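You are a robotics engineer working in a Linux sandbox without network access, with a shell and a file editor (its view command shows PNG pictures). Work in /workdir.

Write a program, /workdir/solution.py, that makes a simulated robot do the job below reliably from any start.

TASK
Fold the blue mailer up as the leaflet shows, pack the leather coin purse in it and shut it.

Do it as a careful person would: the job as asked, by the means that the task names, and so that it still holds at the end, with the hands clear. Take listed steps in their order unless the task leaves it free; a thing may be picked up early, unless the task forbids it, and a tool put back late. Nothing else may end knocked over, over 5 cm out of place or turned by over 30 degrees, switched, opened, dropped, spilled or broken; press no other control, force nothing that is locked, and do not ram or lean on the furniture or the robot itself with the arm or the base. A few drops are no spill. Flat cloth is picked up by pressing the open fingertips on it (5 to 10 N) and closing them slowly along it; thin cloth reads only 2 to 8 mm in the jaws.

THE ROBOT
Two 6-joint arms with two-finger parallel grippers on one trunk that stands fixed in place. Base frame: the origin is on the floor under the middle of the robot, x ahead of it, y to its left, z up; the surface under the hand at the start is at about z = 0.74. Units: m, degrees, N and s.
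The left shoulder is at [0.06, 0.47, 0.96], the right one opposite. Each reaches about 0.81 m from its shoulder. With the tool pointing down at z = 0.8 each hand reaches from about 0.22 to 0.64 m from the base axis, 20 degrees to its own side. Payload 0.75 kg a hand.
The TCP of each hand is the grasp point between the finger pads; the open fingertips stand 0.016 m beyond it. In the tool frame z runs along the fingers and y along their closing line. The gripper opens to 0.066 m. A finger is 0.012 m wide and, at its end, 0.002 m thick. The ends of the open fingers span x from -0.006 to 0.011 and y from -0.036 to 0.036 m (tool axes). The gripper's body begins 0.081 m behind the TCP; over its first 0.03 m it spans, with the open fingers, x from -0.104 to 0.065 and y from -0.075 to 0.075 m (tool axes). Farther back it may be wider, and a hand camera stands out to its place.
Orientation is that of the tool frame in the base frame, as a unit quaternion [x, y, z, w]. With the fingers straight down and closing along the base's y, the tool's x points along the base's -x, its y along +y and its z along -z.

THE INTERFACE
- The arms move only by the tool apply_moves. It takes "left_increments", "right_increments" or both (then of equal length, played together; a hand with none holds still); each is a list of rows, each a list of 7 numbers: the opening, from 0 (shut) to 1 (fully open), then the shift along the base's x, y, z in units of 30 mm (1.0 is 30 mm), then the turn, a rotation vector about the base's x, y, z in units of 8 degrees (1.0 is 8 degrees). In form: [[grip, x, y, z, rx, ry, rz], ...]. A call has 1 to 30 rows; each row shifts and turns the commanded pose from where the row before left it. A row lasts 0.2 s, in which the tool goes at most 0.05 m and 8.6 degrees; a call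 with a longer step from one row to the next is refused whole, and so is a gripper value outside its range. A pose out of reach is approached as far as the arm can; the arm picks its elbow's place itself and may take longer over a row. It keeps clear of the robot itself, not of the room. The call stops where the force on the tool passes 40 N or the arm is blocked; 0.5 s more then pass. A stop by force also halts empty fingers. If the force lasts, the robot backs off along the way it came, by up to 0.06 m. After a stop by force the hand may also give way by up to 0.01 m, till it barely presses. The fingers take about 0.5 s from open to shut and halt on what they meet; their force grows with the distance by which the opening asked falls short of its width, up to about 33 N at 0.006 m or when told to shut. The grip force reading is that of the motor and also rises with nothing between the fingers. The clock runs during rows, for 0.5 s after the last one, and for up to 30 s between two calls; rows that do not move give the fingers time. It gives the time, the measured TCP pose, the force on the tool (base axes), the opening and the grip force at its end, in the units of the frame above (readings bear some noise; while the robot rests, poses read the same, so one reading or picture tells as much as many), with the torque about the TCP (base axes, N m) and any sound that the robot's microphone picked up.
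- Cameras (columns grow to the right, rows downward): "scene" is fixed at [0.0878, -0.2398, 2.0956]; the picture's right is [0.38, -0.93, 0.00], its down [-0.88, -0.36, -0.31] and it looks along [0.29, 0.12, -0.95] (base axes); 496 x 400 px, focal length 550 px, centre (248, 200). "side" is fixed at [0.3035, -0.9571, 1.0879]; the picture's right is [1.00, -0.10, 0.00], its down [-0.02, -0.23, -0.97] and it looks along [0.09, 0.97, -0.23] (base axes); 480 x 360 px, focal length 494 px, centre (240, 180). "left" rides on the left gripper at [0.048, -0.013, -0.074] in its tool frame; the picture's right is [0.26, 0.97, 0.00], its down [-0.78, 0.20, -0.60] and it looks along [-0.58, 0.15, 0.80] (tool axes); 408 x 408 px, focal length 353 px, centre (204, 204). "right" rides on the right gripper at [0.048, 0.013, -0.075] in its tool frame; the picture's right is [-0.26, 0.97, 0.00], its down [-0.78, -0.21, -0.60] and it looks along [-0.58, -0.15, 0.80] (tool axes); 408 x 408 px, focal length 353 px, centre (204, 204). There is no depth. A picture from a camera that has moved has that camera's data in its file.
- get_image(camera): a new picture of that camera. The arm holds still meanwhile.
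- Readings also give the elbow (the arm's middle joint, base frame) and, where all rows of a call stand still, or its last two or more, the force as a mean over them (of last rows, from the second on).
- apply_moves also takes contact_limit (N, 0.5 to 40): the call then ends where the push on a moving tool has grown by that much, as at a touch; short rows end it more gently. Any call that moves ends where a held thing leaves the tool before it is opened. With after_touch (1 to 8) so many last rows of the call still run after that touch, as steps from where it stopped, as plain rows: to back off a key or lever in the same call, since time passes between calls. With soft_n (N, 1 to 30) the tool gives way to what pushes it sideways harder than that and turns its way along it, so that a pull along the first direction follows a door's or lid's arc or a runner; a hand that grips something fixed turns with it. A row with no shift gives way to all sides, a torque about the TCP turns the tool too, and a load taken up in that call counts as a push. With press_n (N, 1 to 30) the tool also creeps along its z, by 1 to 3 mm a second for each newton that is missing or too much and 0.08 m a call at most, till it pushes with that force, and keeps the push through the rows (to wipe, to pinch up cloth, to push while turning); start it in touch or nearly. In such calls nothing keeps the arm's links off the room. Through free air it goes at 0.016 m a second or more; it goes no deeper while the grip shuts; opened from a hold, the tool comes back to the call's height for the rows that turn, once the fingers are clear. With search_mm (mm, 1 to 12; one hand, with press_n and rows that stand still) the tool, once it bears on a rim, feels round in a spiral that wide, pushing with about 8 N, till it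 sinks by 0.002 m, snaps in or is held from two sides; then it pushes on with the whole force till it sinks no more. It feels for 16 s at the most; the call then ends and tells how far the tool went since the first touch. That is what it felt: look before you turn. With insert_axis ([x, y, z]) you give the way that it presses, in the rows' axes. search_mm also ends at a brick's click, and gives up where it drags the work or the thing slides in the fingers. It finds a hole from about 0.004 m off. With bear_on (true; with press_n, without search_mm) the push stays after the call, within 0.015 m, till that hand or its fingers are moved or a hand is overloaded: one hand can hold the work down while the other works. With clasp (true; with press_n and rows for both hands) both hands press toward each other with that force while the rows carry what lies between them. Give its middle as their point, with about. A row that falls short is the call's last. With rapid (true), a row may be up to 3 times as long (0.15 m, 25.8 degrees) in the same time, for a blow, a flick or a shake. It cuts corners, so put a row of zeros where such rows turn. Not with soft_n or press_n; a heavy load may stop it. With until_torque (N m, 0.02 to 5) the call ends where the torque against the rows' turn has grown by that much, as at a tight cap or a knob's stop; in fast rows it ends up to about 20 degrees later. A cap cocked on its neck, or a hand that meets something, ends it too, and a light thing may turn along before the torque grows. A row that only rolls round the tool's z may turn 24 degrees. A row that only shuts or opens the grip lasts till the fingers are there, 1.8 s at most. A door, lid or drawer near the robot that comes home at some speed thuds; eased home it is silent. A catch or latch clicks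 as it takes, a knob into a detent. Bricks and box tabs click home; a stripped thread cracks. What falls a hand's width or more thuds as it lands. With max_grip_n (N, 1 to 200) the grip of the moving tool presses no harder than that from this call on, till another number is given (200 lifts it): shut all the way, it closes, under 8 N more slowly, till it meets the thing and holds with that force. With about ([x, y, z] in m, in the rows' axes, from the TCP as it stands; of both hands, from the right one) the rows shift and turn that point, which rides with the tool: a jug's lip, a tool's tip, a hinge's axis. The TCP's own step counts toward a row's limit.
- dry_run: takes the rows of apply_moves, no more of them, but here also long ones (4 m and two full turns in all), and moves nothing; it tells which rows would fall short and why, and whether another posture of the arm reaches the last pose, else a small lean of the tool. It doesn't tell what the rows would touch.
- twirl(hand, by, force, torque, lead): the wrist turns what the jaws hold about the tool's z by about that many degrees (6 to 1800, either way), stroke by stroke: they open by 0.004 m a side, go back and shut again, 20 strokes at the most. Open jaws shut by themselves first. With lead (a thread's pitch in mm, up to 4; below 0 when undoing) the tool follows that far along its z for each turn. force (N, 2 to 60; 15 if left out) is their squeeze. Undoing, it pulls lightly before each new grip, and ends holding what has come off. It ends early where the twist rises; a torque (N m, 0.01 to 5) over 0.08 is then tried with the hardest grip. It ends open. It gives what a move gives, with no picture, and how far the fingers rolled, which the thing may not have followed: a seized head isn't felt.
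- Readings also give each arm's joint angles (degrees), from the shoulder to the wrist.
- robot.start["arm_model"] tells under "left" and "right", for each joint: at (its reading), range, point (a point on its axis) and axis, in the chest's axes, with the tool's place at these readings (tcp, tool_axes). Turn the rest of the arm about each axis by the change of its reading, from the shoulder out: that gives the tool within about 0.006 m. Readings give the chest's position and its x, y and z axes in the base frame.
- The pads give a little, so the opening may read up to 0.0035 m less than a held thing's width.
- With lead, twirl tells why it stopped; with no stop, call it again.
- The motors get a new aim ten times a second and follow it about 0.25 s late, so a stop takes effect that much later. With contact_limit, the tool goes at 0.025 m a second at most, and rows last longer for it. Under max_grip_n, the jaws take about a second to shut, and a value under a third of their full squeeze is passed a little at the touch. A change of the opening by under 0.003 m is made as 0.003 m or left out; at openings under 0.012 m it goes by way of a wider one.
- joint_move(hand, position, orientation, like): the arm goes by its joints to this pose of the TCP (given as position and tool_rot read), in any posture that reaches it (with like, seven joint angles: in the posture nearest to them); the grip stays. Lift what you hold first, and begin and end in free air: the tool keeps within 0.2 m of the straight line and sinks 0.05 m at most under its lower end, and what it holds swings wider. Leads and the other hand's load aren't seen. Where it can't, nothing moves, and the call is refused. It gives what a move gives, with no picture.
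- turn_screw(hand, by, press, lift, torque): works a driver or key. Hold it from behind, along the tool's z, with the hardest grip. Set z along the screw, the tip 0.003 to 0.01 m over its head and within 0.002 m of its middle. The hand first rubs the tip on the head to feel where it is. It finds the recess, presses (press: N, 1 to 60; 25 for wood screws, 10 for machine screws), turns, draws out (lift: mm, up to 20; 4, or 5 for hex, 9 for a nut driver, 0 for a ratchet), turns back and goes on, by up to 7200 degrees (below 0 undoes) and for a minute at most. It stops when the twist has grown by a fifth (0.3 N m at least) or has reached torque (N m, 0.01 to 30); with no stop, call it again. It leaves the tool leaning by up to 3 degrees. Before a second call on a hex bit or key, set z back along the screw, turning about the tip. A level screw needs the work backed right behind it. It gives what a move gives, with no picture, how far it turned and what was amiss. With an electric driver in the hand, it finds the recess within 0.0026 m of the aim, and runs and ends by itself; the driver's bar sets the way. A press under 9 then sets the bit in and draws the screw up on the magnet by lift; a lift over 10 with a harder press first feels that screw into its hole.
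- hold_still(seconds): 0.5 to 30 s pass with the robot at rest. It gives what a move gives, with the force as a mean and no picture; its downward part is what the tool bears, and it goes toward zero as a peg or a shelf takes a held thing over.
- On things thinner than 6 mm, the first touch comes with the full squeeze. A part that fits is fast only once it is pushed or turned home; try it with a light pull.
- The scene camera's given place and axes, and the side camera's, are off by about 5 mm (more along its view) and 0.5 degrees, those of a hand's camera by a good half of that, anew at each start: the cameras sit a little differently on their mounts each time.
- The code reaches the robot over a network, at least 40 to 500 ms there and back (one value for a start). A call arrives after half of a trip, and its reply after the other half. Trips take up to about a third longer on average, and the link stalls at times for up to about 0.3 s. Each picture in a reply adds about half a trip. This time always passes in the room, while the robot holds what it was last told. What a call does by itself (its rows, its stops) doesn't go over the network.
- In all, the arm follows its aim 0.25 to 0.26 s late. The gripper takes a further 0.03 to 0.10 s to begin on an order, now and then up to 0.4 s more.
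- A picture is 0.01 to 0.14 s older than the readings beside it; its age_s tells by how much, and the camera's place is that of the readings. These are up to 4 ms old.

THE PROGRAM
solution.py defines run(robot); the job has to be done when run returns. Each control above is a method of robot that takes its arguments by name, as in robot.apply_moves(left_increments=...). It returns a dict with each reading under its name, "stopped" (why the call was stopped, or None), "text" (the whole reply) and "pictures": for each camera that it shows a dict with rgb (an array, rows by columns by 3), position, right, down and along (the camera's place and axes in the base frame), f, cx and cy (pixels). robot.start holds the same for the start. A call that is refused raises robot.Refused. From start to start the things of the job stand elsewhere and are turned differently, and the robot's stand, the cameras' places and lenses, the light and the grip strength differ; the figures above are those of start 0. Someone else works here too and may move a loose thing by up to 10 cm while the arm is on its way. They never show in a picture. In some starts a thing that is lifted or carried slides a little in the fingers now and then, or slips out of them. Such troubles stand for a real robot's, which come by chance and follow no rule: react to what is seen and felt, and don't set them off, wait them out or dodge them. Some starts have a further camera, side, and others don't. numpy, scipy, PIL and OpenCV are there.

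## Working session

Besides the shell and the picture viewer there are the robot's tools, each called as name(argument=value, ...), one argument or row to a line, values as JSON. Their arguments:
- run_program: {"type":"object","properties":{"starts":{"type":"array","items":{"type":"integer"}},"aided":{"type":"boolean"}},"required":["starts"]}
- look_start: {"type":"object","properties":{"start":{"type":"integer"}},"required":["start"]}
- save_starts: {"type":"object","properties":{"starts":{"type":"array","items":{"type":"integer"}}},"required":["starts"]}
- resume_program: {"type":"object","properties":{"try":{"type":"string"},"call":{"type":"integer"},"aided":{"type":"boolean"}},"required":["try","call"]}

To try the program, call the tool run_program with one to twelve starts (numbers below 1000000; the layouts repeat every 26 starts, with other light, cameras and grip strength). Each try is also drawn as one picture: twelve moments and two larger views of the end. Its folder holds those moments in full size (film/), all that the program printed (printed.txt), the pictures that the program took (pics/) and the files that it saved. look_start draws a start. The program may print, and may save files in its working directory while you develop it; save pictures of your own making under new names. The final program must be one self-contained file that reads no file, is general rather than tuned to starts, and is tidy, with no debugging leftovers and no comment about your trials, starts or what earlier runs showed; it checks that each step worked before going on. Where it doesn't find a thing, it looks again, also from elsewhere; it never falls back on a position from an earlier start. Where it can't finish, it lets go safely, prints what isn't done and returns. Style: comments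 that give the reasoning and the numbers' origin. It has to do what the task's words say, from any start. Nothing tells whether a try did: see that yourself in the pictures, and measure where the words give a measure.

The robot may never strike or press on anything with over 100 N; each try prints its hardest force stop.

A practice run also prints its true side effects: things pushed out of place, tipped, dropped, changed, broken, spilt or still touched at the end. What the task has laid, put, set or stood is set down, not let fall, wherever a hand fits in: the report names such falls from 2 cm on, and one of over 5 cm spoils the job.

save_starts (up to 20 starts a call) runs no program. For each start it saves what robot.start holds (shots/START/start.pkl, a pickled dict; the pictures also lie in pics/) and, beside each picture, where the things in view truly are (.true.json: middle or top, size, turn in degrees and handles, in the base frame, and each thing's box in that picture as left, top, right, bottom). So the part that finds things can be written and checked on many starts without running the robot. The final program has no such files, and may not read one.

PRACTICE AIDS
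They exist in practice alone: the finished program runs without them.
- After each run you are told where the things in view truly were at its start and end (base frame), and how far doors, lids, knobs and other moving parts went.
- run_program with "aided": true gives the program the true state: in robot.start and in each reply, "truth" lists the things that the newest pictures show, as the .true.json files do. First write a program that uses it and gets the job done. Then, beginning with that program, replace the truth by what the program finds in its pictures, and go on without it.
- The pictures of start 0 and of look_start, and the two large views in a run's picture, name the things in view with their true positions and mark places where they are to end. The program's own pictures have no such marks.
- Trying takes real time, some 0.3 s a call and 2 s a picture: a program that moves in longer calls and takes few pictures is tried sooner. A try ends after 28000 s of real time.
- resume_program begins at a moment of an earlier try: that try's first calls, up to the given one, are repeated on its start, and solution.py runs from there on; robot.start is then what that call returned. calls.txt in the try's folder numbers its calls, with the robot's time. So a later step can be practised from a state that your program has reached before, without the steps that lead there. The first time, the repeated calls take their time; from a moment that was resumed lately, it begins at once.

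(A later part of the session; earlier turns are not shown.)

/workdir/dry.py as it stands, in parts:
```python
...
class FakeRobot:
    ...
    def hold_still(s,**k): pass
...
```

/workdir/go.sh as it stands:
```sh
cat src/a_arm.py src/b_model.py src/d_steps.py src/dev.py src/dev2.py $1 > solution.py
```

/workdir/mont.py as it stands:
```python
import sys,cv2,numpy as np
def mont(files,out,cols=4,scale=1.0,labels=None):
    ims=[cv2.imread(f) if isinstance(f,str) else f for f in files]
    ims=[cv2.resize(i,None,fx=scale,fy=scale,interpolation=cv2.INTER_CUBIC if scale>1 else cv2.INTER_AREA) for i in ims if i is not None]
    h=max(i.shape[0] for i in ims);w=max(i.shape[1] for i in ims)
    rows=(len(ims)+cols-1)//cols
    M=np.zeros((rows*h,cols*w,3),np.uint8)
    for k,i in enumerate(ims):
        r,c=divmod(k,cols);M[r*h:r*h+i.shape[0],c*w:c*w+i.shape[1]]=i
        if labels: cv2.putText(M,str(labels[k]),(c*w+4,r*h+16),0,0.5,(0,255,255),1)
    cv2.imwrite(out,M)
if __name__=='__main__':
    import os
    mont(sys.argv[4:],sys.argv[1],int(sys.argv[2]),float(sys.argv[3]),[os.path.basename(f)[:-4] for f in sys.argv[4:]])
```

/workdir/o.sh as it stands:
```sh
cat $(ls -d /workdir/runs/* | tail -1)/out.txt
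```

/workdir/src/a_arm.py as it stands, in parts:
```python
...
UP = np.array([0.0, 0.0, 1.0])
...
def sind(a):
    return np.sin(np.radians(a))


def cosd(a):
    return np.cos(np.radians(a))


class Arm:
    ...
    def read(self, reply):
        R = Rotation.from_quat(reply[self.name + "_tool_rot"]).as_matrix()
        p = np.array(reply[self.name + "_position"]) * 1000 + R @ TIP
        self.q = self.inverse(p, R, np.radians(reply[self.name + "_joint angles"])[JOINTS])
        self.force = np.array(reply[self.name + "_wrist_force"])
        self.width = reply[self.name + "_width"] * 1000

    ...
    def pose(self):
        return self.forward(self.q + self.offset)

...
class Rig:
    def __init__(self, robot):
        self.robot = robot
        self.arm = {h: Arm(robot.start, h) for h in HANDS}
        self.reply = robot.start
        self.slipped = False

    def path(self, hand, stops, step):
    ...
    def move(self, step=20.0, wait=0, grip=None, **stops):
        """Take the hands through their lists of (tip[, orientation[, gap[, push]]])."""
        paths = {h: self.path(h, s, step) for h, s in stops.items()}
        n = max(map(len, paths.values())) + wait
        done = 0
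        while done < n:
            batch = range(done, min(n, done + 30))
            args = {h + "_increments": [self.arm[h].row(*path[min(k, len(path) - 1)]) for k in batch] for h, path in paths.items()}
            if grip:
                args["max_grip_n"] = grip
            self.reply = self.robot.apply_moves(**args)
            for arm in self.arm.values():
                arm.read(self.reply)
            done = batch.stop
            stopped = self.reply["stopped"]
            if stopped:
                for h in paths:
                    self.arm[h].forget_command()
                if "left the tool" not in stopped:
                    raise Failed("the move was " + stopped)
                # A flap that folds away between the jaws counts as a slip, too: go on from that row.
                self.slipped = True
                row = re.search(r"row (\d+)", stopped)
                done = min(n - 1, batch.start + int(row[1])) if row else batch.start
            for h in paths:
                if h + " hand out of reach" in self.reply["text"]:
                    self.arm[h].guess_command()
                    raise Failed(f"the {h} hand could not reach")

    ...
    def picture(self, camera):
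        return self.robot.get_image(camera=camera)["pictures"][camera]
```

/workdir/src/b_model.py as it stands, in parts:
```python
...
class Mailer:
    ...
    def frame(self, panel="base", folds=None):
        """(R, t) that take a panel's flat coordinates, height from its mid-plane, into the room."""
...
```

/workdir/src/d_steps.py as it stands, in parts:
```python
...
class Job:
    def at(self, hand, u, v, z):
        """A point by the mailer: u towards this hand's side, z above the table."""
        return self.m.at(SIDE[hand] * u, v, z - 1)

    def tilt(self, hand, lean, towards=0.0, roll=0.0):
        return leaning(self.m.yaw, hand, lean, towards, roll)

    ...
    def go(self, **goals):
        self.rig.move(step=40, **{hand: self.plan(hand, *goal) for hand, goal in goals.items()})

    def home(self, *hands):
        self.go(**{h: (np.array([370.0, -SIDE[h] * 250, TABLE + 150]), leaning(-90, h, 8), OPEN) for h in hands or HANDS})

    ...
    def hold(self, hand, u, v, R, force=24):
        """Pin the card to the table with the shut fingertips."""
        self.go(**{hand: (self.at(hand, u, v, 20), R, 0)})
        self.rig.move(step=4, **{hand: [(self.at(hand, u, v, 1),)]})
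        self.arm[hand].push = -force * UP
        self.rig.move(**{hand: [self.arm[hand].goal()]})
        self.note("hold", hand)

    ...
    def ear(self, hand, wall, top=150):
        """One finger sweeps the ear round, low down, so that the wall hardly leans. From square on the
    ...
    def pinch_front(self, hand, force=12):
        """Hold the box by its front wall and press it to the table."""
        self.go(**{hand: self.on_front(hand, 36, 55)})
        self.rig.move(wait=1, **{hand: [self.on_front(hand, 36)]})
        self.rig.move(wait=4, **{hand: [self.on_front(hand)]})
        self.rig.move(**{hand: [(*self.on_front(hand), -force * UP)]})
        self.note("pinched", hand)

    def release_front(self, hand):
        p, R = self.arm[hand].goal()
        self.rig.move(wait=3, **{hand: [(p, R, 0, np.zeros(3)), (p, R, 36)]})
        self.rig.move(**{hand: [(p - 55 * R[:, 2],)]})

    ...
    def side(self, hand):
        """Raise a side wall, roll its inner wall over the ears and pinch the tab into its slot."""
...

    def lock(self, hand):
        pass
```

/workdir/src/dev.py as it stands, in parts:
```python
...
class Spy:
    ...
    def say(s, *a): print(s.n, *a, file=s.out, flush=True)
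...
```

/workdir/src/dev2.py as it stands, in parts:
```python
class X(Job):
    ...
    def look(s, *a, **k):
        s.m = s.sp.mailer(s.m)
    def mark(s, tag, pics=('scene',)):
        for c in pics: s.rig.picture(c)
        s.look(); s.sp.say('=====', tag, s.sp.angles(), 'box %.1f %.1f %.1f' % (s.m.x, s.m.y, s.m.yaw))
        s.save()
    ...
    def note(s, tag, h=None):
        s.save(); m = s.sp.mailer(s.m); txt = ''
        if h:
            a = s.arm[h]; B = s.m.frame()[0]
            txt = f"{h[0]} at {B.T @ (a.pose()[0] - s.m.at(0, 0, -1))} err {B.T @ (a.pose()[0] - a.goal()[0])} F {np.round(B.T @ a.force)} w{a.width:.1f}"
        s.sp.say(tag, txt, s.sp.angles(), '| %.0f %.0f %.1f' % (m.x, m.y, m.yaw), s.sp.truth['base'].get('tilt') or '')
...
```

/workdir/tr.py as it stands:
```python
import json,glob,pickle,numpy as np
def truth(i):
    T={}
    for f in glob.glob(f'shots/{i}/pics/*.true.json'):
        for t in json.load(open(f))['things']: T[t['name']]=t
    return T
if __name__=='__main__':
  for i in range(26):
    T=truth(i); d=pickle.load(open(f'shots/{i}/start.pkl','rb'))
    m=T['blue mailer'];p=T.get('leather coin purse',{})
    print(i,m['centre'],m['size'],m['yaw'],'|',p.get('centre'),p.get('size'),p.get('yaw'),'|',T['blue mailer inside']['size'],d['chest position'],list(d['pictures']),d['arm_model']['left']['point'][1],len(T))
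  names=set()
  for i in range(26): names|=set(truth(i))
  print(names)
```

View /workdir/v/a.png

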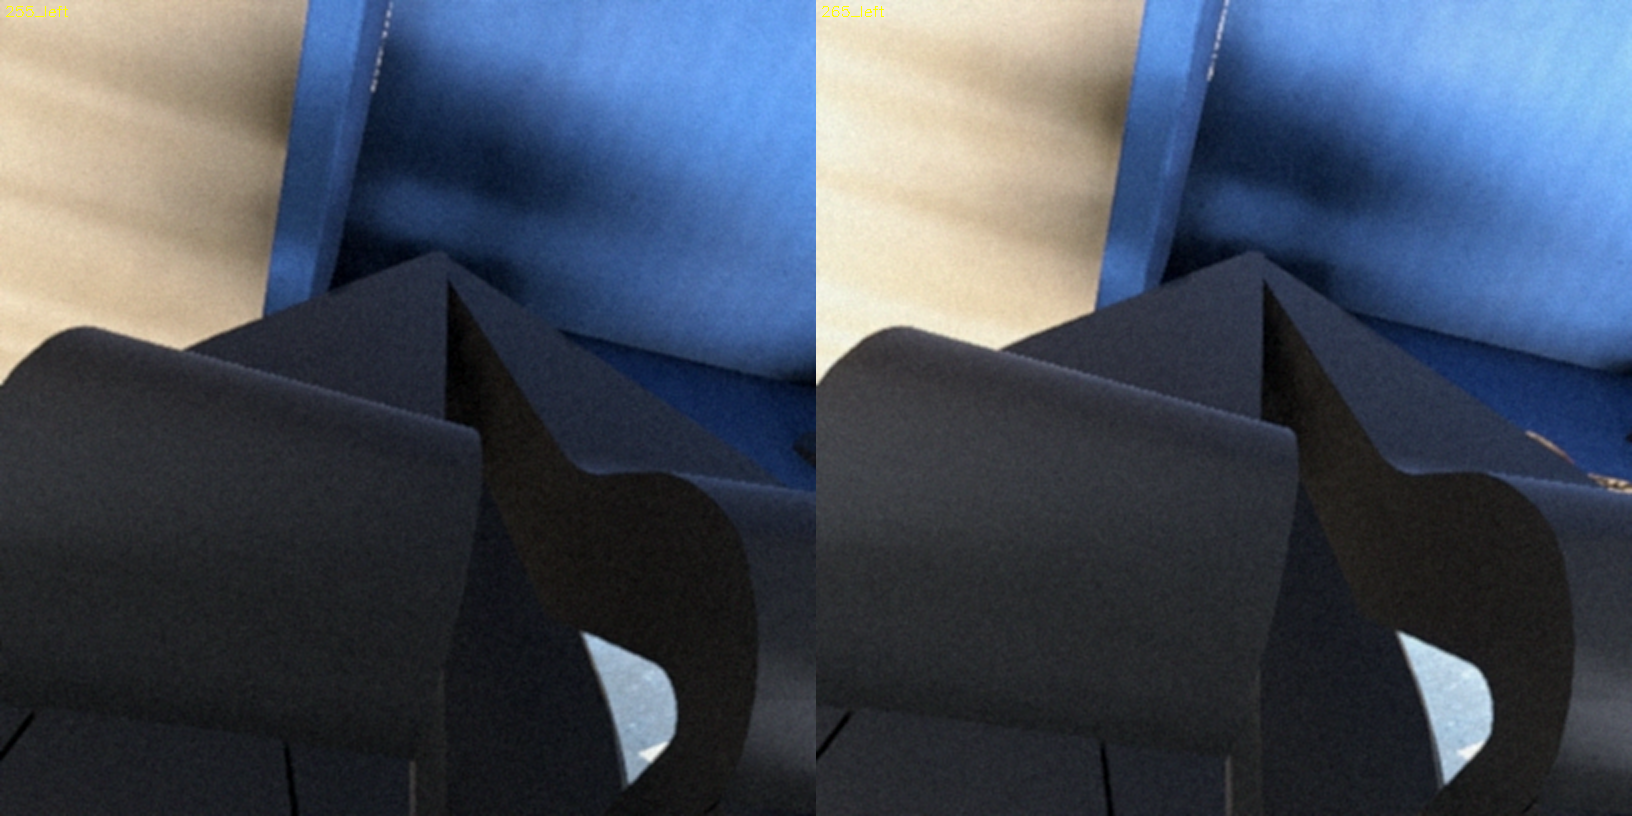

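```bash
cd /workdir && cat rect0.py | head -40; python3 - <<'E'
import json,glob
t=json.load(open(glob.glob('shots/20/pics/*scene.true.json')[0]))
for x in (t if isinstance(t,list) else t.get('things',t)):
    if any(k in x['name'] for k in('left inner','left wall top','left outer','inside')) or x['name']=='blue mailer': print(x)
E
```

```text
import pickle,numpy as np,cv2
from mont import mont
from tr import truth
def boxframe(T):
    m=T['blue mailer'];a=np.array(T['blue mailer left outer wall']['centre'])-np.array(T['blue mailer right outer wall']['centre'])
    y=np.arctan2(-a[1],-a[0]);return np.array(m['centre']),y
def rect(pic,c,y,s=3,z=0.742):
    u,v=np.meshgrid(np.arange(-200*s,200*s)/s,np.arange(250*s,-110*s,-1)/s)
    X=np.stack([c[0]+(np.cos(y)*u-np.sin(y)*v)/1000,c[1]+(np.sin(y)*u+np.cos(y)*v)/1000,u*0+z],-1)-pic['position']
    d=X@pic['along'];d[d<0.01]=np.nan
    px=pic['cx']+pic['f']*(X@pic['right'])/d-0.5;py=pic['cy']+pic['f']*(X@pic['down'])/d-0.5
    return cv2.remap(pic['rgb'][...,::-1].copy(),np.nan_to_num(px,nan=-9).astype('f4'),np.nan_to_num(py,nan=-9).astype('f4'),cv2.INTER_CUBIC)
if __name__=='__main__':
    st,log=pickle.load(open('runs/004_start20/log.pkl','rb'))
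    c,y=boxframe(truth(20))
    pics=[e[2]['pictures'][e[1]] for e in log if e[0]=='pic']
    mont([rect(p,c,y,1) for p in pics[:34]],'v/a.png',7,0.7,list(range(34)))
{'name': 'blue mailer', 'centre': [0.383, 0.064, 0.741], 'size': [0.174, 0.102, 0.002], 'yaw': -94.0, 'tilt': 0, 'foot_top_z': [0.74, 0.742], 'box': [177, 168, 268, 247]}
{'name': 'blue mailer inside', 'top': [0.387, 0.063, 0.742], 'size': [0.132, 0.076], 'yaw': -94.0}
{'name': 'blue mailer left outer wall', 'centre': [0.391, 0.174, 0.741], 'moves': 'turns', 'axis': [1.0, -0.08, 0.0], 'pivot': [0.39, 0.15, 0.741], 'now': -0.0, 'shut_open': [90.0, 0.0], 'box': [159, 165, 202, 206]}
{'name': 'blue mailer left wall top', 'centre': [0.393, 0.201, 0.741], 'moves': 'turns', 'axis': [1.0, -0.08, 0.0], 'pivot': [0.393, 0.198, 0.741], 'now': -0.0, 'shut_open': [90.0, 0.0], 'box': [158, 175, 172, 194]}
{'name': 'blue mailer left inner wall', 'centre': [0.395, 0.226, 0.741], 'handles': [[0.397, 0.242, 0.741]], 'moves': 'turns', 'axis': [1.0, -0.08, 0.0], 'pivot': [0.394, 0.203, 0.741], 'now': 0.0, 'shut_open': [90.0, 0.0], 'box': [142, 151, 179, 193]}
```

View /workdir/v/avg.png

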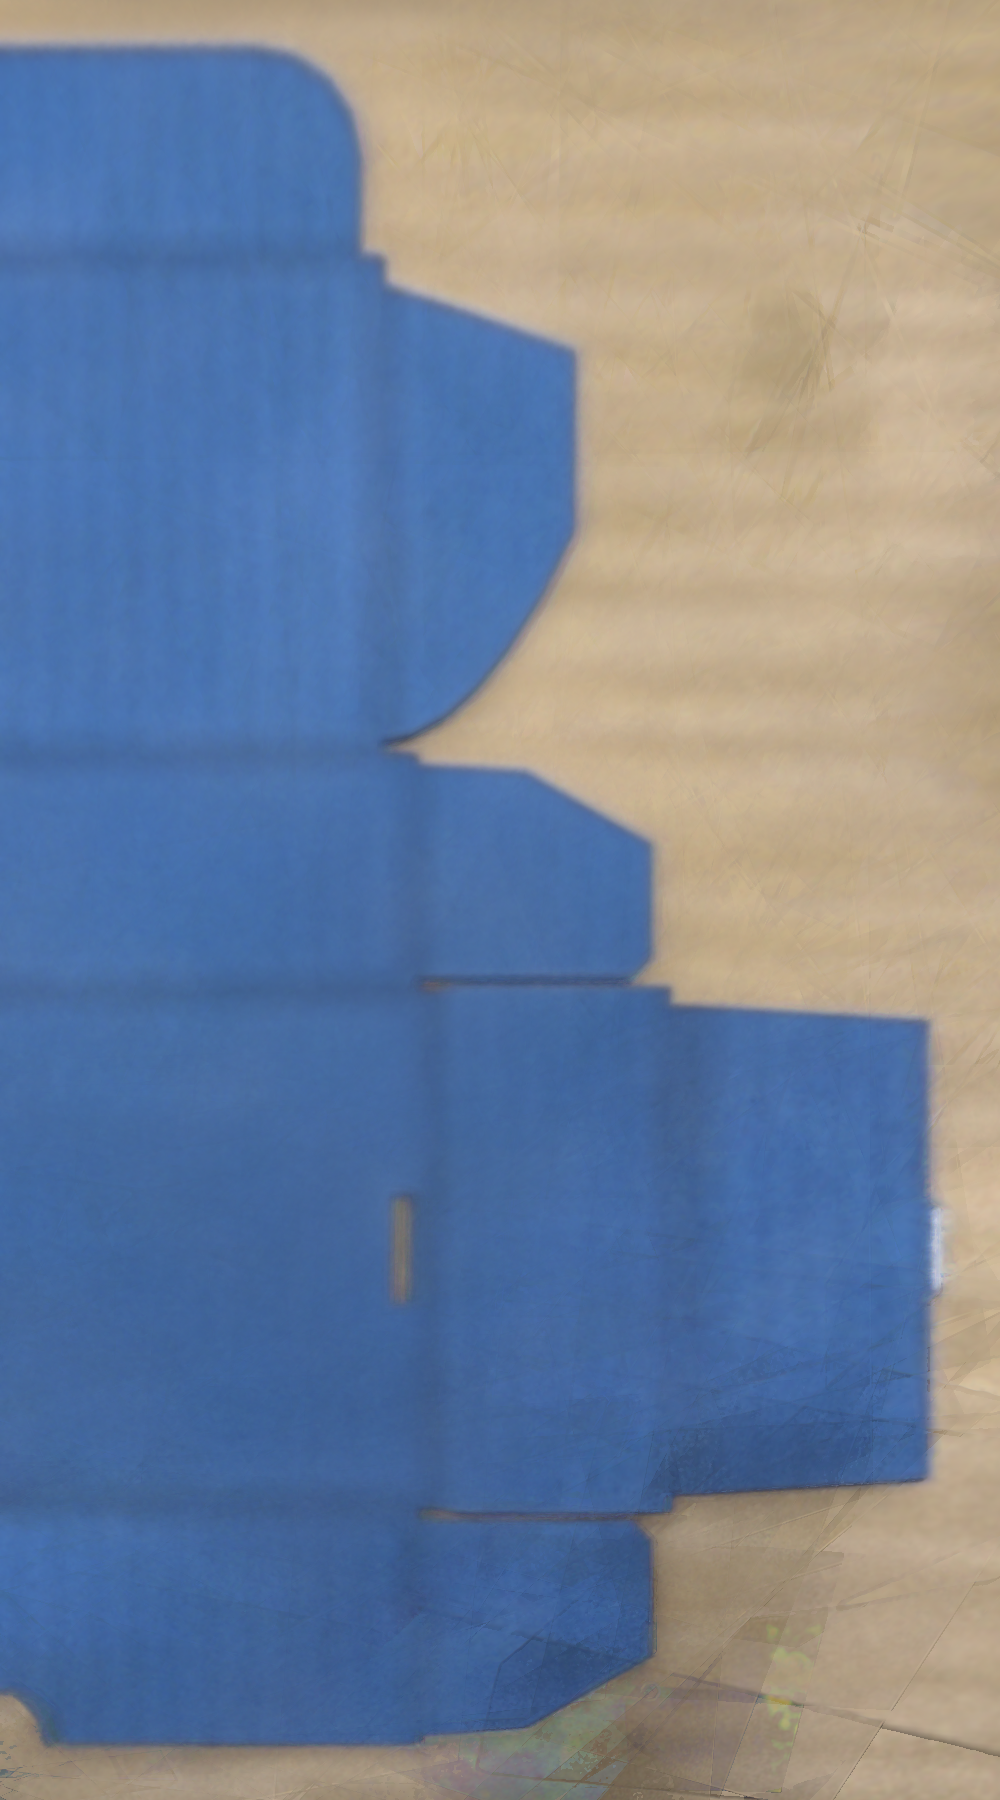

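```bash
cd /workdir && python3 - <<'E'
import pickle,glob,re,collections
C=collections.Counter()
for p in sorted(glob.glob('runs/0[34]*/log.pkl')):
    f=open(p,'rb');L=[]
    while True:
        try:L.append(pickle.load(f))
        except Exception:break
    for e in L[1:]:
        if isinstance(e,tuple) and len(e)==4 and isinstance(e[3],dict):
            for l in e[3].get('text','').split('\n'):
                C[re.sub(r'[-\d.]+','#',l)[:60]]+=1
for k,v in C.most_common():print(v,k)
E
cat runs/045_start20/printed.txt | head; ls v; grep -il leaf *.py
```

```text
1136 time_s: #
1136 left_position: [#, #, #]
1136 left_tool_rot: [#, #, #, #]
1136 left_wrist_force: [#, #, #]
1136 left_moment: [#, #, #]
1136 left_width: #
1136 left_grasp_force: #
1136 left_joint angles: [#, #, #, #, #, #, #]
1136 left_elbow: [#, #, #]
1136 right_position: [#, #, #]
1136 right_tool_rot: [#, #, #, #]
1136 right_wrist_force: [#, #, #]
1136 right_moment: [#, #, #]
1136 right_width: #
1136 right_grasp_force: #
1136 right_joint angles: [#, #, #, #, #, #, #]
1136 right_elbow: [#, #, #]
1136 chest position: [#, #, #]
1136 chest axes: [[#, #, #], [#, #, #], [#, #, #]]
885 left joints allow a turn about the tool's z of: [#, #]
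253 right joints allow a turn about the tool's z of: [#, #]
167 stops so far: #, the hardest at # N
142 left_mean force: [#, #, #]
142 right_mean force: [#, #, #]
55 taken
17 left hand out of reach, approached as far as the arm can: ro
17 hardest press of base, trunk or arm so far: # N
14 right hand out of reach, approached as far as the arm can: r
8 the right wrist leant on something, up to # N
6 stopped in row # (left hand): the force on the tool passed i
2 stopped in row # (left hand): the held thing left the tool; 
1 stopped in row # (right hand): the arm was blocked (hand on 
1 stopped in row # (left hand): the arm was blocked (arm near 
1 stopped in row # (right hand): the force on the tool passed 
1 stopped in row # (right hand): the held thing left the tool;
a.png
avg.png
b.png
c.png
d.png
geo0.py
```

```bash
cd /workdir && cat > e22.py <<'E'
RESUME=('028_start20',17)
def steps(j):
    h='right';rig=j.rig;a=j.arm[h]
    j.hold('left',30,0,j.tilt('left',40));j.look()
    R=j.tilt(h,12,0,-90)
    def st(u,z,v=0,push=0): return (j.at(h,u-20*cosd(12),v,z+20*sind(12)),R,40,-push*UP)
    j.go(right=st(72,25)[:3])
    rig.move(step=3,right=[st(72,0)])
    for u in np.arange(73,92,1.5):
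        rig.move(right=[st(u,-1)]);p=j.m.frame()[0].T@(a.pose()[0]-j.m.at(0,0,-1))
        j.sp.say('u %.1f pad %.2f z %.2f'%(u,p[0]+20*cosd(12),p[2]-20*sind(12)),a.force)
        if u in(79,82): rig.picture('right')
    j.note('end',h)
E
sh go.sh e22.py
```

```text
(no output)
```

resume_program(
  try="028_start20",
  call=17,
  aided=true,
)

```text
start 20: the program ran to its end; ended at 59 s after 20 calls; force stops 0; side effects: pk mailer is still touched; picture: runs/046_start20/film.png
truly, at the start (base frame, m): blue mailer middle [0.383, 0.064, 0.741], turned -94.0 degrees; leather coin purse middle [0.456, -0.198, 0.752], turned 50.0 degrees; blue mailer inside top [0.387, 0.063, 0.742], turned -94.0 degrees; blue mailer left outer wall middle [0.391, 0.174, 0.741], turned to -0.0 degrees (shut 90.0, open 0.0); blue mailer left wall top middle [0.393, 0.201, 0.741], turned to -0.0 degrees (shut 90.0, open 0.0); blue mailer left inner wall middle [0.395, 0.226, 0.741], turned to 0.0 degrees (shut 90.0, open 0.0); blue mailer left front ear middle [0.318, 0.175, 0.741], turned to -0.0 degrees (shut 90.0, open 0.0); blue mailer left back ear middle [0.464, 0.164, 0.741], turned to 0.0 degrees (shut 90.0, open 0.0); blue mailer front wall middle [0.309, 0.069, 0.741], turned to 0.0 degrees (shut 90.0, open 0.0); blue mailer back wall middle [0.458, 0.058, 0.741], turned to -0.0 degrees (shut 90.0, open 0.0); blue mailer left lid wing middle [0.54, 0.146, 0.741], turned to 0.0 degrees (shut 90.0, open 0.0); blue mailer lid middle [0.531, 0.052, 0.741], turned to -0.0 degrees (shut 90.0, open 0.0); blue mailer right outer wall middle [0.375, -0.047, 0.741], turned to -0.0 degrees (shut 90.0, open 0.0); blue mailer right front ear middle [0.302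, -0.037, 0.741], turned to -0.0 degrees (shut 90.0, open 0.0); blue mailer right back ear middle [0.448, -0.048, 0.741], turned to 0.0 degrees (shut 90.0, open 0.0); blue mailer right inner wall middle [0.371, -0.099, 0.741], turned to 0.0 degrees (shut 90.0, open 0.0)
truly, at the end (base frame, m): blue mailer middle [0.353, 0.007, 0.741], turned -92.0 degrees; leather coin purse middle [0.499, -0.337, 0.752], turned 91.0 degrees; blue mailer inside top [0.357, 0.007, 0.742], turned -92.0 degrees; blue mailer right outer wall middle [0.348, -0.103, 0.741], turned to -0.0 degrees (shut 90.0, open 0.0); blue mailer right wall top middle [0.347, -0.13, 0.741], turned to 0.0 degrees (shut 90.0, open 0.0); blue mailer left outer wall middle [0.357, 0.118, 0.741], turned to 0.0 degrees (shut 90.0, open 0.0); blue mailer right front ear middle [0.275, -0.096, 0.741], turned to 0.0 degrees (shut 90.0, open 0.0); blue mailer front wall middle [0.278, 0.01, 0.741], turned to 0.0 degrees (shut 90.0, open 0.0); blue mailer back wall middle [0.428, 0.005, 0.741], turned to 0.0 degrees (shut 90.0, open 0.0); blue mailer right back ear middle [0.422, -0.101, 0.741], turned to 0.0 degrees (shut 90.0, open 0.0); blue mailer right inner wall middle [0.346, -0.156, 0.741], turned to -0.0 degrees (shut 90.0, open 0.0); blue mailer left front ear middle [0.283, 0.116, 0.741], turned to 0.0 degrees (shut 90.0, open 0.0); blue mailer left wall top middle [0.358, 0.145, 0.741], turned to -0.0 degrees (shut 90.0, open 0.0); blue mailer left back ear middle [0.43, 0.111, 0.741], turned to 0.0 degrees (shut 90.0, open 0.0); blue mailer left inner wall middle [0.359, 0.171, 0.741], turned to -0.0 degrees (shut 90.0, open 0.0); blue mailer lid middle [0.501, 0.002, 0.741], turned to -0.0 degrees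 (shut 90.0, open 0.0)
truly, parts that move: blue mailer left outer wall turns from 90 (shut) to 0 (open) degrees: -0 at the start, -0 to -0 on the way, 0 at the end; blue mailer left wall top turns from 90 (shut) to 0 (open) degrees: -0 at the start, -0 to -0 on the way, -0 at the end; blue mailer left inner wall turns from 90 (shut) to 0 (open) degrees: 0 at the start, 0 to 0 on the way, -0 at the end; blue mailer left front ear turns from 90 (shut) to 0 (open) degrees: -0 at the start, -0 to -0 on the way, 0 at the end; blue mailer left back ear turns from 90 (shut) to 0 (open) degrees: 0 at the start, 0 to 0 on the way, 0 at the end; blue mailer front wall turns from 90 (shut) to 0 (open) degrees: 0 at the start, 0 to 0 on the way, 0 at the end; blue mailer back wall turns from 90 (shut) to 0 (open) degrees: -0 at the start, -0 to -0 on the way, 0 at the end; blue mailer left lid wing turns from 90 (shut) to 0 (open) degrees: 0 at the start, 0 to 0 on the way, 0 at the end
```

```bash
cd /workdir && sh o.sh; python3 mont.py v/a.png 2 1.5 runs/046_start20/pics/*right.png
```

```text
20 hold l at [-27.7   2.1   5.1] err [2.3 2.1 4.1] F [ 7.  6. 24.] w0.0  | 352 7 -92.2 
23 u 73.0 pad 70.94 z 1.81 [-0.6  0.1 17. ]
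24 u 74.5 pad 71.27 z 2.14 [ 4.8 10.8 -3.7]
25 u 76.0 pad 72.44 z 2.14 [ 5.9 10.7 -4.9]
26 u 77.5 pad 74.23 z 2.14 [ 7.  12.6 -4.4]
27 u 79.0 pad 75.93 z 1.54 [ 7.9 12.5 -5.2]
29 u 80.5 pad 78.63 z 0.43 [ 7.7 13.3 -5.5]
30 u 82.0 pad 78.75 z 0.44 [ 9.5 15.3 -7.8]
32 u 83.5 pad 80.59 z 2.37 [ 7.9 12.8 -5.4]
33 u 85.0 pad 82.28 z 2.07 [ 7.  11.3 -6.7]
34 u 86.5 pad 84.88 z 2.27 [ 8.5 12.2 -5.9]
35 u 88.0 pad 85.34 z 2.18 [ 8.7 11.8 -5.4]
36 u 89.5 pad 86.87 z 2.17 [ 8.6 12.5 -5.2]
37 u 91.0 pad 88.24 z 2.17 [ 7.7 12.4 -4.4]
37 end r at [68.7  0.6  6.3] err [-2.8  0.6  3.2] F [-13.   7.  -4.] w40.0  | 352 7 -92.2 
```

View /workdir/v/a.png

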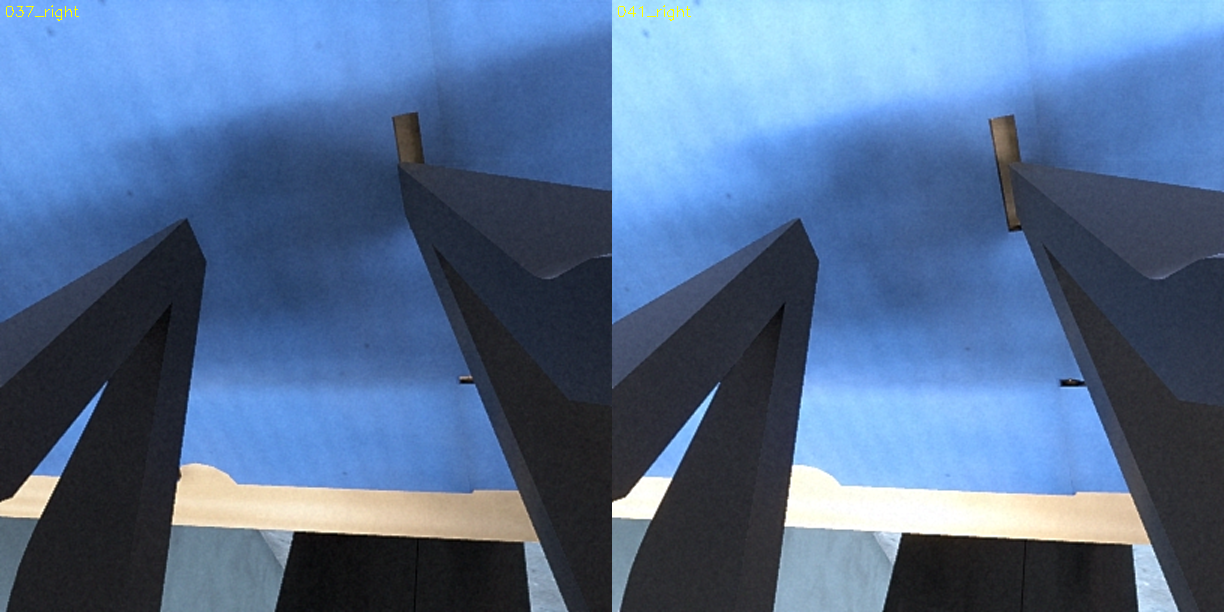

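```bash
cd /workdir && cat > e21.py <<'E'
RESUME=('044_start20',194)
def steps(j):
    h='left';rig=j.rig;a=j.arm[h];j.look()
    def st(lean,gap,D=39,u=87.5):
        # outer pad touches the wall top at (u,49)
        return (j.at(h,u-D*sind(lean)-gap/2*cosd(lean),-14,49-D*cosd(lean)+gap/2*sind(lean)),j.tilt(h,lean,0,-90),gap)
    rig.move(step=4,wait=1,**{h:[st(0,20)]});j.note('low',h)
    rig.move(wait=2,**{h:[st(0,13)]});j.note('13',h)
    for l in (-2,-4,-6,-8,-10,-12):
        rig.move(**{h:[st(l+1,13),st(l,13)]});j.note(f'roll{l}',h)
    rig.move(wait=2,**{h:[st(0,24)]});j.note('open',h)
    rig.move(wait=2,**{h:[st(0,24,-20)]});j.note('off',h)
E
sh go.sh e21.py
```

```text
(no output)
```

resume_program(
  try="044_start20",
  call=194,
  aided=true,
)

```text
start 20: the program ran to its end; ended at 496 s after 11 calls; force stops 0; side effects: pk mailer front is still touched; picture: runs/047_start20/film.png
truly, at the start (base frame, m): blue mailer middle [0.383, 0.064, 0.741], turned -94.0 degrees; leather coin purse middle [0.456, -0.198, 0.752], turned 50.0 degrees; blue mailer inside top [0.387, 0.063, 0.742], turned -94.0 degrees; blue mailer left outer wall middle [0.391, 0.174, 0.741], turned to -0.0 degrees (shut 90.0, open 0.0); blue mailer left wall top middle [0.393, 0.201, 0.741], turned to -0.0 degrees (shut 90.0, open 0.0); blue mailer left inner wall middle [0.395, 0.226, 0.741], turned to 0.0 degrees (shut 90.0, open 0.0); blue mailer left front ear middle [0.318, 0.175, 0.741], turned to -0.0 degrees (shut 90.0, open 0.0); blue mailer left back ear middle [0.464, 0.164, 0.741], turned to 0.0 degrees (shut 90.0, open 0.0); blue mailer front wall middle [0.309, 0.069, 0.741], turned to 0.0 degrees (shut 90.0, open 0.0); blue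 mailer back wall middle [0.458, 0.058, 0.741], turned to -0.0 degrees (shut 90.0, open 0.0); blue mailer left lid wing middle [0.54, 0.146, 0.741], turned to 0.0 degrees (shut 90.0, open 0.0); blue mailer lid middle [0.531, 0.052, 0.741], turned to -0.0 degrees (shut 90.0, open 0.0); blue mailer right outer wall middle [0.375, -0.047, 0.741], turned to -0.0 degrees (shut 90.0, open 0.0); blue mailer right front ear middle [0.302, -0.037, 0.741], turned to -0.0 degrees (shut 90.0, open 0.0); blue mailer right back ear middle [0.448, -0.048, 0.741], turned to 0.0 degrees (shut 90.0, open 0.0); blue mailer right inner wall middle [0.371, -0.099, 0.741], turned to 0.0 degrees (shut 90.0, open 0.0)
truly, at the end (base frame, m): blue mailer middle [0.391, -0.004, 0.741], turned -90.0 degrees; leather coin purse middle [0.499, -0.337, 0.752], turned 91.0 degrees; blue mailer inside top [0.395, -0.004, 0.743], turned -90.0 degrees; blue mailer left wall top middle [0.392, 0.081, 0.79], turned to 76.3 degrees (shut 90.0, open 0.0); blue mailer front wall middle [0.34, -0.003, 0.765], turned to 89.7 degrees (shut 90.0, open 0.0); blue mailer right front ear middle [0.361, -0.087, 0.764], turned to 90.3 degrees (shut 90.0, open 0.0); blue mailer left inner wall middle [0.392, 0.078, 0.767], turned to 102.6 degrees (shut 90.0, open 0.0); blue mailer left front ear middle [0.363, 0.081, 0.764], turned to 89.4 degrees (shut 90.0, open 0.0); blue mailer left outer wall middle [0.392, 0.084, 0.765], turned to 89.5 degrees (shut 90.0, open 0.0); blue mailer left back ear middle [0.424, 0.081, 0.766], turned to 89.4 degrees (shut 90.0, open 0.0); blue mailer left lid wing middle [0.455, 0.09, 0.84], turned to 0.0 degrees (shut 90.0, open 0.0); blue mailer right outer wall middle [0.391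, -0.115, 0.742], turned to 0.4 degrees (shut 90.0, open 0.0); blue mailer right back ear middle [0.426, -0.099, 0.766], turned to 59.4 degrees (shut 90.0, open 0.0); blue mailer lid middle [0.454, -0.004, 0.838], turned to -0.5 degrees (shut 90.0, open 0.0); blue mailer back wall middle [0.445, -0.004, 0.765], turned to 83.5 degrees (shut 90.0, open 0.0); blue mailer right wall top middle [0.39, -0.141, 0.742], turned to 0.6 degrees (shut 90.0, open 0.0)
truly, parts that move: blue mailer left outer wall turns from 90 (shut) to 0 (open) degrees: -0 at the start, -0 to 91.2 on the way, 89.5 at the end; blue mailer left wall top turns from 90 (shut) to 0 (open) degrees: -0 at the start, -0.1 to 92 on the way, 76.3 at the end; blue mailer left inner wall turns from 90 (shut) to 0 (open) degrees: 0 at the start, -1.5 to 104.4 on the way, 102.6 at the end; blue mailer left front ear turns from 90 (shut) to 0 (open) degrees: -0 at the start, -0 to 107.3 on the way, 89.4 at the end; blue mailer left back ear turns from 90 (shut) to 0 (open) degrees: 0 at the start, 0 to 95.9 on the way, 89.4 at the end; blue mailer front wall turns from 90 (shut) to 0 (open) degrees: 0 at the start, 0 to 89.7 on the way, 89.7 at the end; blue mailer back wall turns from 90 (shut) to 0 (open) degrees: -0 at the start, -0 to 84.3 on the way, 83.5 at the end; blue mailer left lid wing turns from 90 (shut) to 0 (open) degrees: 0 at the start, 0 to 0 on the way, 0 at the end
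```

```bash
cd /workdir && sh o.sh | sed 's/RBE=59 RFE=90//; s/back=8. front=..//'
```

```text
195 low l at [-78.6 -14.8  13.1] err [-1.1 -0.8  3.1] F [-13. -12.  13.] w20.0  LBE=90 LFE=90 LI=70 LO=90 LT=92  | 391 -4 -91.2 
196 TEXT ['stopped in row 3 (left hand): the held thing left the tool; the commanded pose is now the measured one']
197 13 l at [-81.8 -14.4   8.6] err [-0.8 -0.4 -1.4] F [-14. -10.   7.] w11.5  LBE=90 LFE=90 LI=103 LO=90 LT=72  | 392 -5 -91.2 
198 roll-2 l at [-82.5 -15.8   6.6] err [-0.1 -1.8 -3.2] F [-12. -10.   3.] w14.4  LBE=90 LFE=89 LI=99 LO=89 LT=74  | 391 -4 -90.6 
199 roll-4 l at [-82.9 -16.    6.8] err [ 0.9 -2.  -2.9] F [-12. -11.   4.] w14.4  LBE=90 LFE=89 LI=99 LO=89 LT=74  | 391 -4 -90.6 
200 roll-6 l at [-83.2 -16.8   6.8] err [ 1.9 -2.8 -2.7] F [-8. -8.  4.] w14.4  LBE=90 LFE=89 LI=99 LO=89 LT=74  | 391 -4 -90.5 
201 roll-8 l at [-87.6 -16.8   5.4] err [-1.1 -2.8 -4. ] F [-12. -10.   2.] w12.9  LBE=89 LFE=90 LI=104 LO=90 LT=76  | 391 -4 -90.6 
202 roll-10 l at [-87.8 -17.4   5.7] err [ 0.  -3.4 -3.8] F [-13. -11.   3.] w13.3  LBE=89 LFE=90 LI=104 LO=90 LT=76  | 391 -3 -90.3 
203 roll-12 l at [-88.2 -17.4   6. ] err [ 1.1 -3.4 -3.5] F [-12. -12.   3.] w13.3  LBE=89 LFE=90 LI=104 LO=90 LT=76  | 391 -3 -90.3 
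204 open l at [-77.  -13.3   9. ] err [-1.5  0.8 -1. ] F [14. 11. -6.] w24.4  LBE=89 LFE=89 LI=103 LO=90 LT=76  | 391 -4 -90.4 
205 off l at [-77.5 -14.   68.2] err [-2.   0.  -0.8] F [-3. -2. -7.] w24.4  LBE=89 LFE=89 LI=103 LO=90 LT=76  | 391 -4 -90.5 
```

```bash
cd /workdir && cat > e21.py <<'E'
RESUME=('047_start20',205)
def steps(j):
    h='left';rig=j.rig;a=j.arm[h];j.look()
    def st(u,z,gap,push=0): return (j.at(h,u,-14,z),j.tilt(h,0,0,-90),gap,-push*UP)
    def pic():
        rig.move(wait=2,**{h:[(j.at(h,62,-22,62),j.tilt(h,-8,0,-90),66)]});j.rig.picture('left')
    pic()
    rig.move(wait=3,**{h:[st(83,62,0)]});j.note('over',h)
    rig.move(step=3,**{h:[st(83,52,0)]});j.note('touch',h)
    for f in (3,10,20,30):
        rig.move(wait=3,**{h:[st(83,51,0,f)]});j.note(f'press{f}',h);j.sp.say([(j.sp.truth[n]['now'],j.sp.truth[n]['pivot'][2]) for n in('left outer','left top','left inner')])
    rig.move(wait=3,**{h:[st(83,70,0)]});j.note('off',h)
    pic()
    rig.robot.hold_still(seconds=30);j.note('30s');j.sp.say([(j.sp.truth[n]['now'],j.sp.truth[n]['pivot'][2]) for n in('left outer','left top','left inner')])
E
sh go.sh e21.py
```

```text
(no output)
```

resume_program(
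  try="047_start20",
  call=205,
  aided=true,
)

```text
start 20: the program ran to its end; ended at 541 s after 12 calls; force stops 0; side effects: pk mailer front is still touched; picture: runs/048_start20/film.png
truly, at the start (base frame, m): blue mailer middle [0.383, 0.064, 0.741], turned -94.0 degrees; leather coin purse middle [0.456, -0.198, 0.752], turned 50.0 degrees; blue mailer inside top [0.387, 0.063, 0.742], turned -94.0 degrees; blue mailer left outer wall middle [0.391, 0.174, 0.741], turned to -0.0 degrees (shut 90.0, open 0.0); blue mailer left wall top middle [0.393, 0.201, 0.741], turned to -0.0 degrees (shut 90.0, open 0.0); blue mailer left inner wall middle [0.395, 0.226, 0.741], turned to 0.0 degrees (shut 90.0, open 0.0); blue mailer left front ear middle [0.318, 0.175, 0.741], turned to -0.0 degrees (shut 90.0, open 0.0); blue mailer left back ear middle [0.464, 0.164, 0.741], turned to 0.0 degrees (shut 90.0, open 0.0); blue mailer front wall middle [0.309, 0.069, 0.741], turned to 0.0 degrees (shut 90.0, open 0.0); blue mailer back wall middle [0.458, 0.058, 0.741], turned to -0.0 degrees (shut 90.0, open 0.0); blue mailer left lid wing middle [0.54, 0.146, 0.741], turned to 0.0 degrees (shut 90.0, open 0.0); blue mailer lid middle [0.531, 0.052, 0.741], turned to -0.0 degrees (shut 90.0, open 0.0); blue mailer right outer wall middle [0.375, -0.047, 0.741], turned to -0.0 degrees (shut 90.0, open 0.0); blue mailer right front ear middle [0.302, -0.037, 0.741], turned to -0.0 degrees (shut 90.0, open 0.0); blue mailer right back ear middle [0.448, -0.048, 0.741], turned to 0.0 degrees (shut 90.0, open 0.0); blue mailer right inner wall middle [0.371, -0.099, 0.741], turned to 0.0 degrees (shut 90.0, open 0.0)
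truly, at the end (base frame, m): blue mailer middle [0.39, -0.003, 0.741], turned -90.0 degrees; leather coin purse middle [0.499, -0.337, 0.752], turned 91.0 degrees; blue mailer left wall top middle [0.39, 0.081, 0.789], turned to 94.0 degrees (shut 90.0, open 0.0); blue mailer front wall middle [0.339, -0.003, 0.765], turned to 89.8 degrees (shut 90.0, open 0.0); blue mailer right front ear middle [0.361, -0.087, 0.764], turned to 90.3 degrees (shut 90.0, open 0.0); blue mailer left inner wall middle [0.39, 0.078, 0.765], turned to 85.1 degrees (shut 90.0, open 0.0); blue mailer left outer wall middle [0.39, 0.084, 0.765], turned to 89.4 degrees (shut 90.0, open 0.0); blue mailer left lid wing middle [0.445, 0.091, 0.84], turned to 0.0 degrees (shut 90.0, open 0.0); blue mailer right outer wall middle [0.39, -0.114, 0.741], turned to 0.3 degrees (shut 90.0, open 0.0); blue mailer right back ear middle [0.423, -0.098, 0.764], turned to 59.4 degrees (shut 90.0, open 0.0); blue mailer lid middle [0.445, -0.003, 0.839], turned to -0.5 degrees (shut 90.0, open 0.0); blue mailer back wall middle [0.442, -0.003, 0.765], turned to 88.3 degrees (shut 90.0, open 0.0); blue mailer right wall top middle [0.39, -0.141, 0.742], turned to 0.6 degrees (shut 90.0, open 0.0); blue mailer right lid wing middle [0.445, -0.097, 0.84], turned to 0.0 degrees (shut 90.0, open 0.0); blue mailer right inner wall middle [0.39, -0.167, 0.742], turned to 0.2 degrees (shut 90.0, open 0.0); blue mailer tuck flap middle [0.447, -0.003, 0.909], turned to 0.2 degrees (shut 90.0, open 0.0)
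truly, parts that move: blue mailer left outer wall turns from 90 (shut) to 0 (open) degrees: -0 at the start, -0 to 90.6 on the way, 89.4 at the end; blue mailer left wall top turns from 90 (shut) to 0 (open) degrees: -0 at the start, -0 to 94 on the way, 94 at the end; blue mailer left inner wall turns from 90 (shut) to 0 (open) degrees: 0 at the start, 0 to 104.4 on the way, 85.1 at the end; blue mailer left front ear turns from 90 (shut) to 0 (open) degrees: -0 at the start, -0 to -0 on the way, -0 at the end; blue mailer left back ear turns from 90 (shut) to 0 (open) degrees: 0 at the start, 0 to 0 on the way, 0 at the end; blue mailer front wall turns from 90 (shut) to 0 (open) degrees: 0 at the start, 0 to 89.8 on the way, 89.8 at the end; blue mailer back wall turns from 90 (shut) to 0 (open) degrees: -0 at the start, -0 to 88.3 on the way, 88.3 at the end; blue mailer left lid wing turns from 90 (shut) to 0 (open) degrees: 0 at the start, 0 to 0 on the way, 0 at the end
```

```bash
cd /workdir && sh o.sh | sed 's/RBE=59 RFE=90//; s/back=8. front=..//'; python3 mont.py v/a.png 2 2 runs/048_start20/pics/*left.png
```

```text
208 over l at [-84.8 -13.5  61.2] err [-1.8  0.5 -0.8] F [13. 10. -5.] w0.0  LBE=89? LFE=89? LI=103 LO=90 LT=76  | 391 -4 -90.4 
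209 touch l at [-85.9 -14.1  51. ] err [-2.9 -0.1 -1. ] F [3. 2. 8.] w0.0  LBE=89? LFE=89? LI=97 LO=90 LT=82  | 391 -4 -90.6 
210 TEXT ['heard: click']
210 press3 l at [-84.9 -13.9  50.5] err [-1.9  0.1 -0.5] F [ 3.  3. 16.] w0.0  LBE=89? LFE=89? LI=96 LO=91 LT=84  | 391 -4 -90.6 
210 [(90.6, 0.741), (83.5, 0.789), (95.6, 0.789)]
211 press10 l at [-84.9 -13.9  50.4] err [-1.9  0.2 -0.6] F [-1. -0. 18.] w0.0  LBE=89? LFE=89? LI=94 LO=90 LT=84  | 391 -4 -90.6 
211 [(90.5, 0.741), (84.5, 0.789), (94.5, 0.789)]
212 press20 l at [-84.9 -13.8  50.4] err [-1.9  0.2 -0.6] F [ 1. -0. 26.] w0.0  LBE=89? LFE=89? LI=93 LO=90 LT=86  | 391 -4 -90.6 
212 [(90.5, 0.741), (86.3, 0.789), (92.8, 0.789)]
213 press30 l at [-84.9 -13.7  50.1] err [-1.9  0.3 -0.9] F [ 5.  4. 35.] w0.0  LBE=89? LFE=89? LI=86 LO=90 LT=93  | 391 -4 -90.6 
213 [(90.4, 0.741), (93.0, 0.789), (86.1, 0.788)]
214 off l at [-85.4 -14.2  71.3] err [-2.4 -0.2  1.3] F [-2. -1. -7.] w0.0  LBE=89? LFE=89? LI=85 LO=89 LT=94  | 390 -3 -89.9 
217 30s   LBE=89? LFE=89? LI=85 LO=89 LT=94  | 390 -3 -90.0 
217 [(89.4, 0.741), (94.0, 0.789), (85.1, 0.788)]
```

View /workdir/v/a.png

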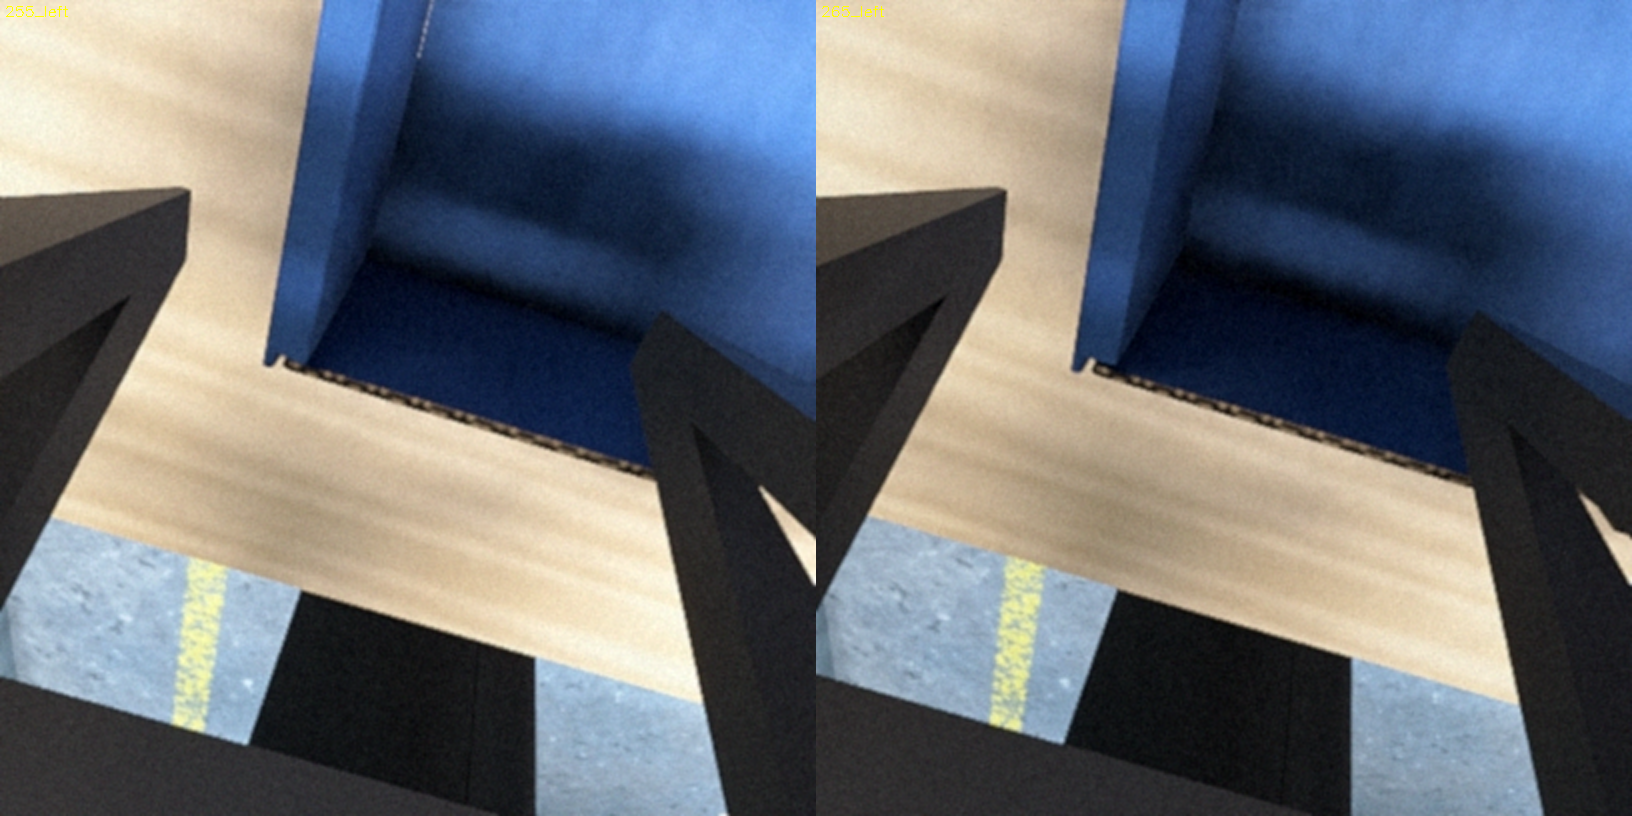

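```bash
cd /workdir
python3 - <<'E'
s=open('src/a_arm.py').read()
s=s.replace("            done = batch.stop\n","            done = batch.stop\n            self.clicks += \"click\" in self.reply[\"text\"]\n")
s=s.replace("        self.slipped = False\n","        self.slipped, self.clicks = False, 0\n")
open('src/a_arm.py','w').write(s)
s=open('src/d_steps.py').read()
a=s.index("    def lock(self, hand):")
s=s[:a]+'''    def lock(self, hand):
        """Pinch the rolled wall low down, let the light grip slide down to draw the tab into the slot's mouth,
        and press on the wall's top till the tab clicks home."""
        rig, clicks = self.rig, self.rig.clicks
        R = self.tilt(hand, 0, 0, -90)
        def stop(u, z, gap, down=0):
            return self.at(hand, u, -14, z), R, gap, -down * UP
        rig.move(step=5, **{hand: [stop(77, 15, 21)]})
        self.note("low", hand)
        rig.move(wait=3, **{hand: [stop(83, 15, 0)]})
        self.note("pinched", hand)
        rig.move(wait=2, grip=7, **{hand: [stop(83, 15, 0)]})
        self.note("light", hand)
        rig.move(step=3, wait=2, **{hand: [stop(83, 4, 0, 16)]})
        self.note("slid", hand)
        rig.move(wait=2, grip=200, **{hand: [stop(83, 6, 0), stop(83, 6, 22)]})
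        self.note("open", hand)
        rig.move(wait=1, **{hand: [stop(83, 66, 22), stop(82.5, 66, 3)]})
        self.note("over", hand)
        rig.move(step=3, wait=3, **{hand: [stop(82.5, 50, 3), stop(82.5, 49, 3, 18)]})
        self.note("pressed", hand)
        rig.move(**{hand: [stop(82.5, 75, 3)]})
        self.note("off", hand)
        return rig.clicks > clicks
'''
open('src/d_steps.py','w').write(s)
E
cat > e21.py <<'E'
RESUME=('044_start20',194)
def steps(j):
    j.look();j.sp.say(j.lock('left'));j.release_front('right');j.home();j.mark('side left')
    j.pinch_front('left');j.look();j.ear('right','back');j.release_front('left');j.home();j.mark('ear')
    j.side('right');j.sp.say(j.lock('right'));j.release_front('left');j.home();j.mark('side right',('scene','side'))
E
sh go.sh e21.py
```

```text
(no output)
```

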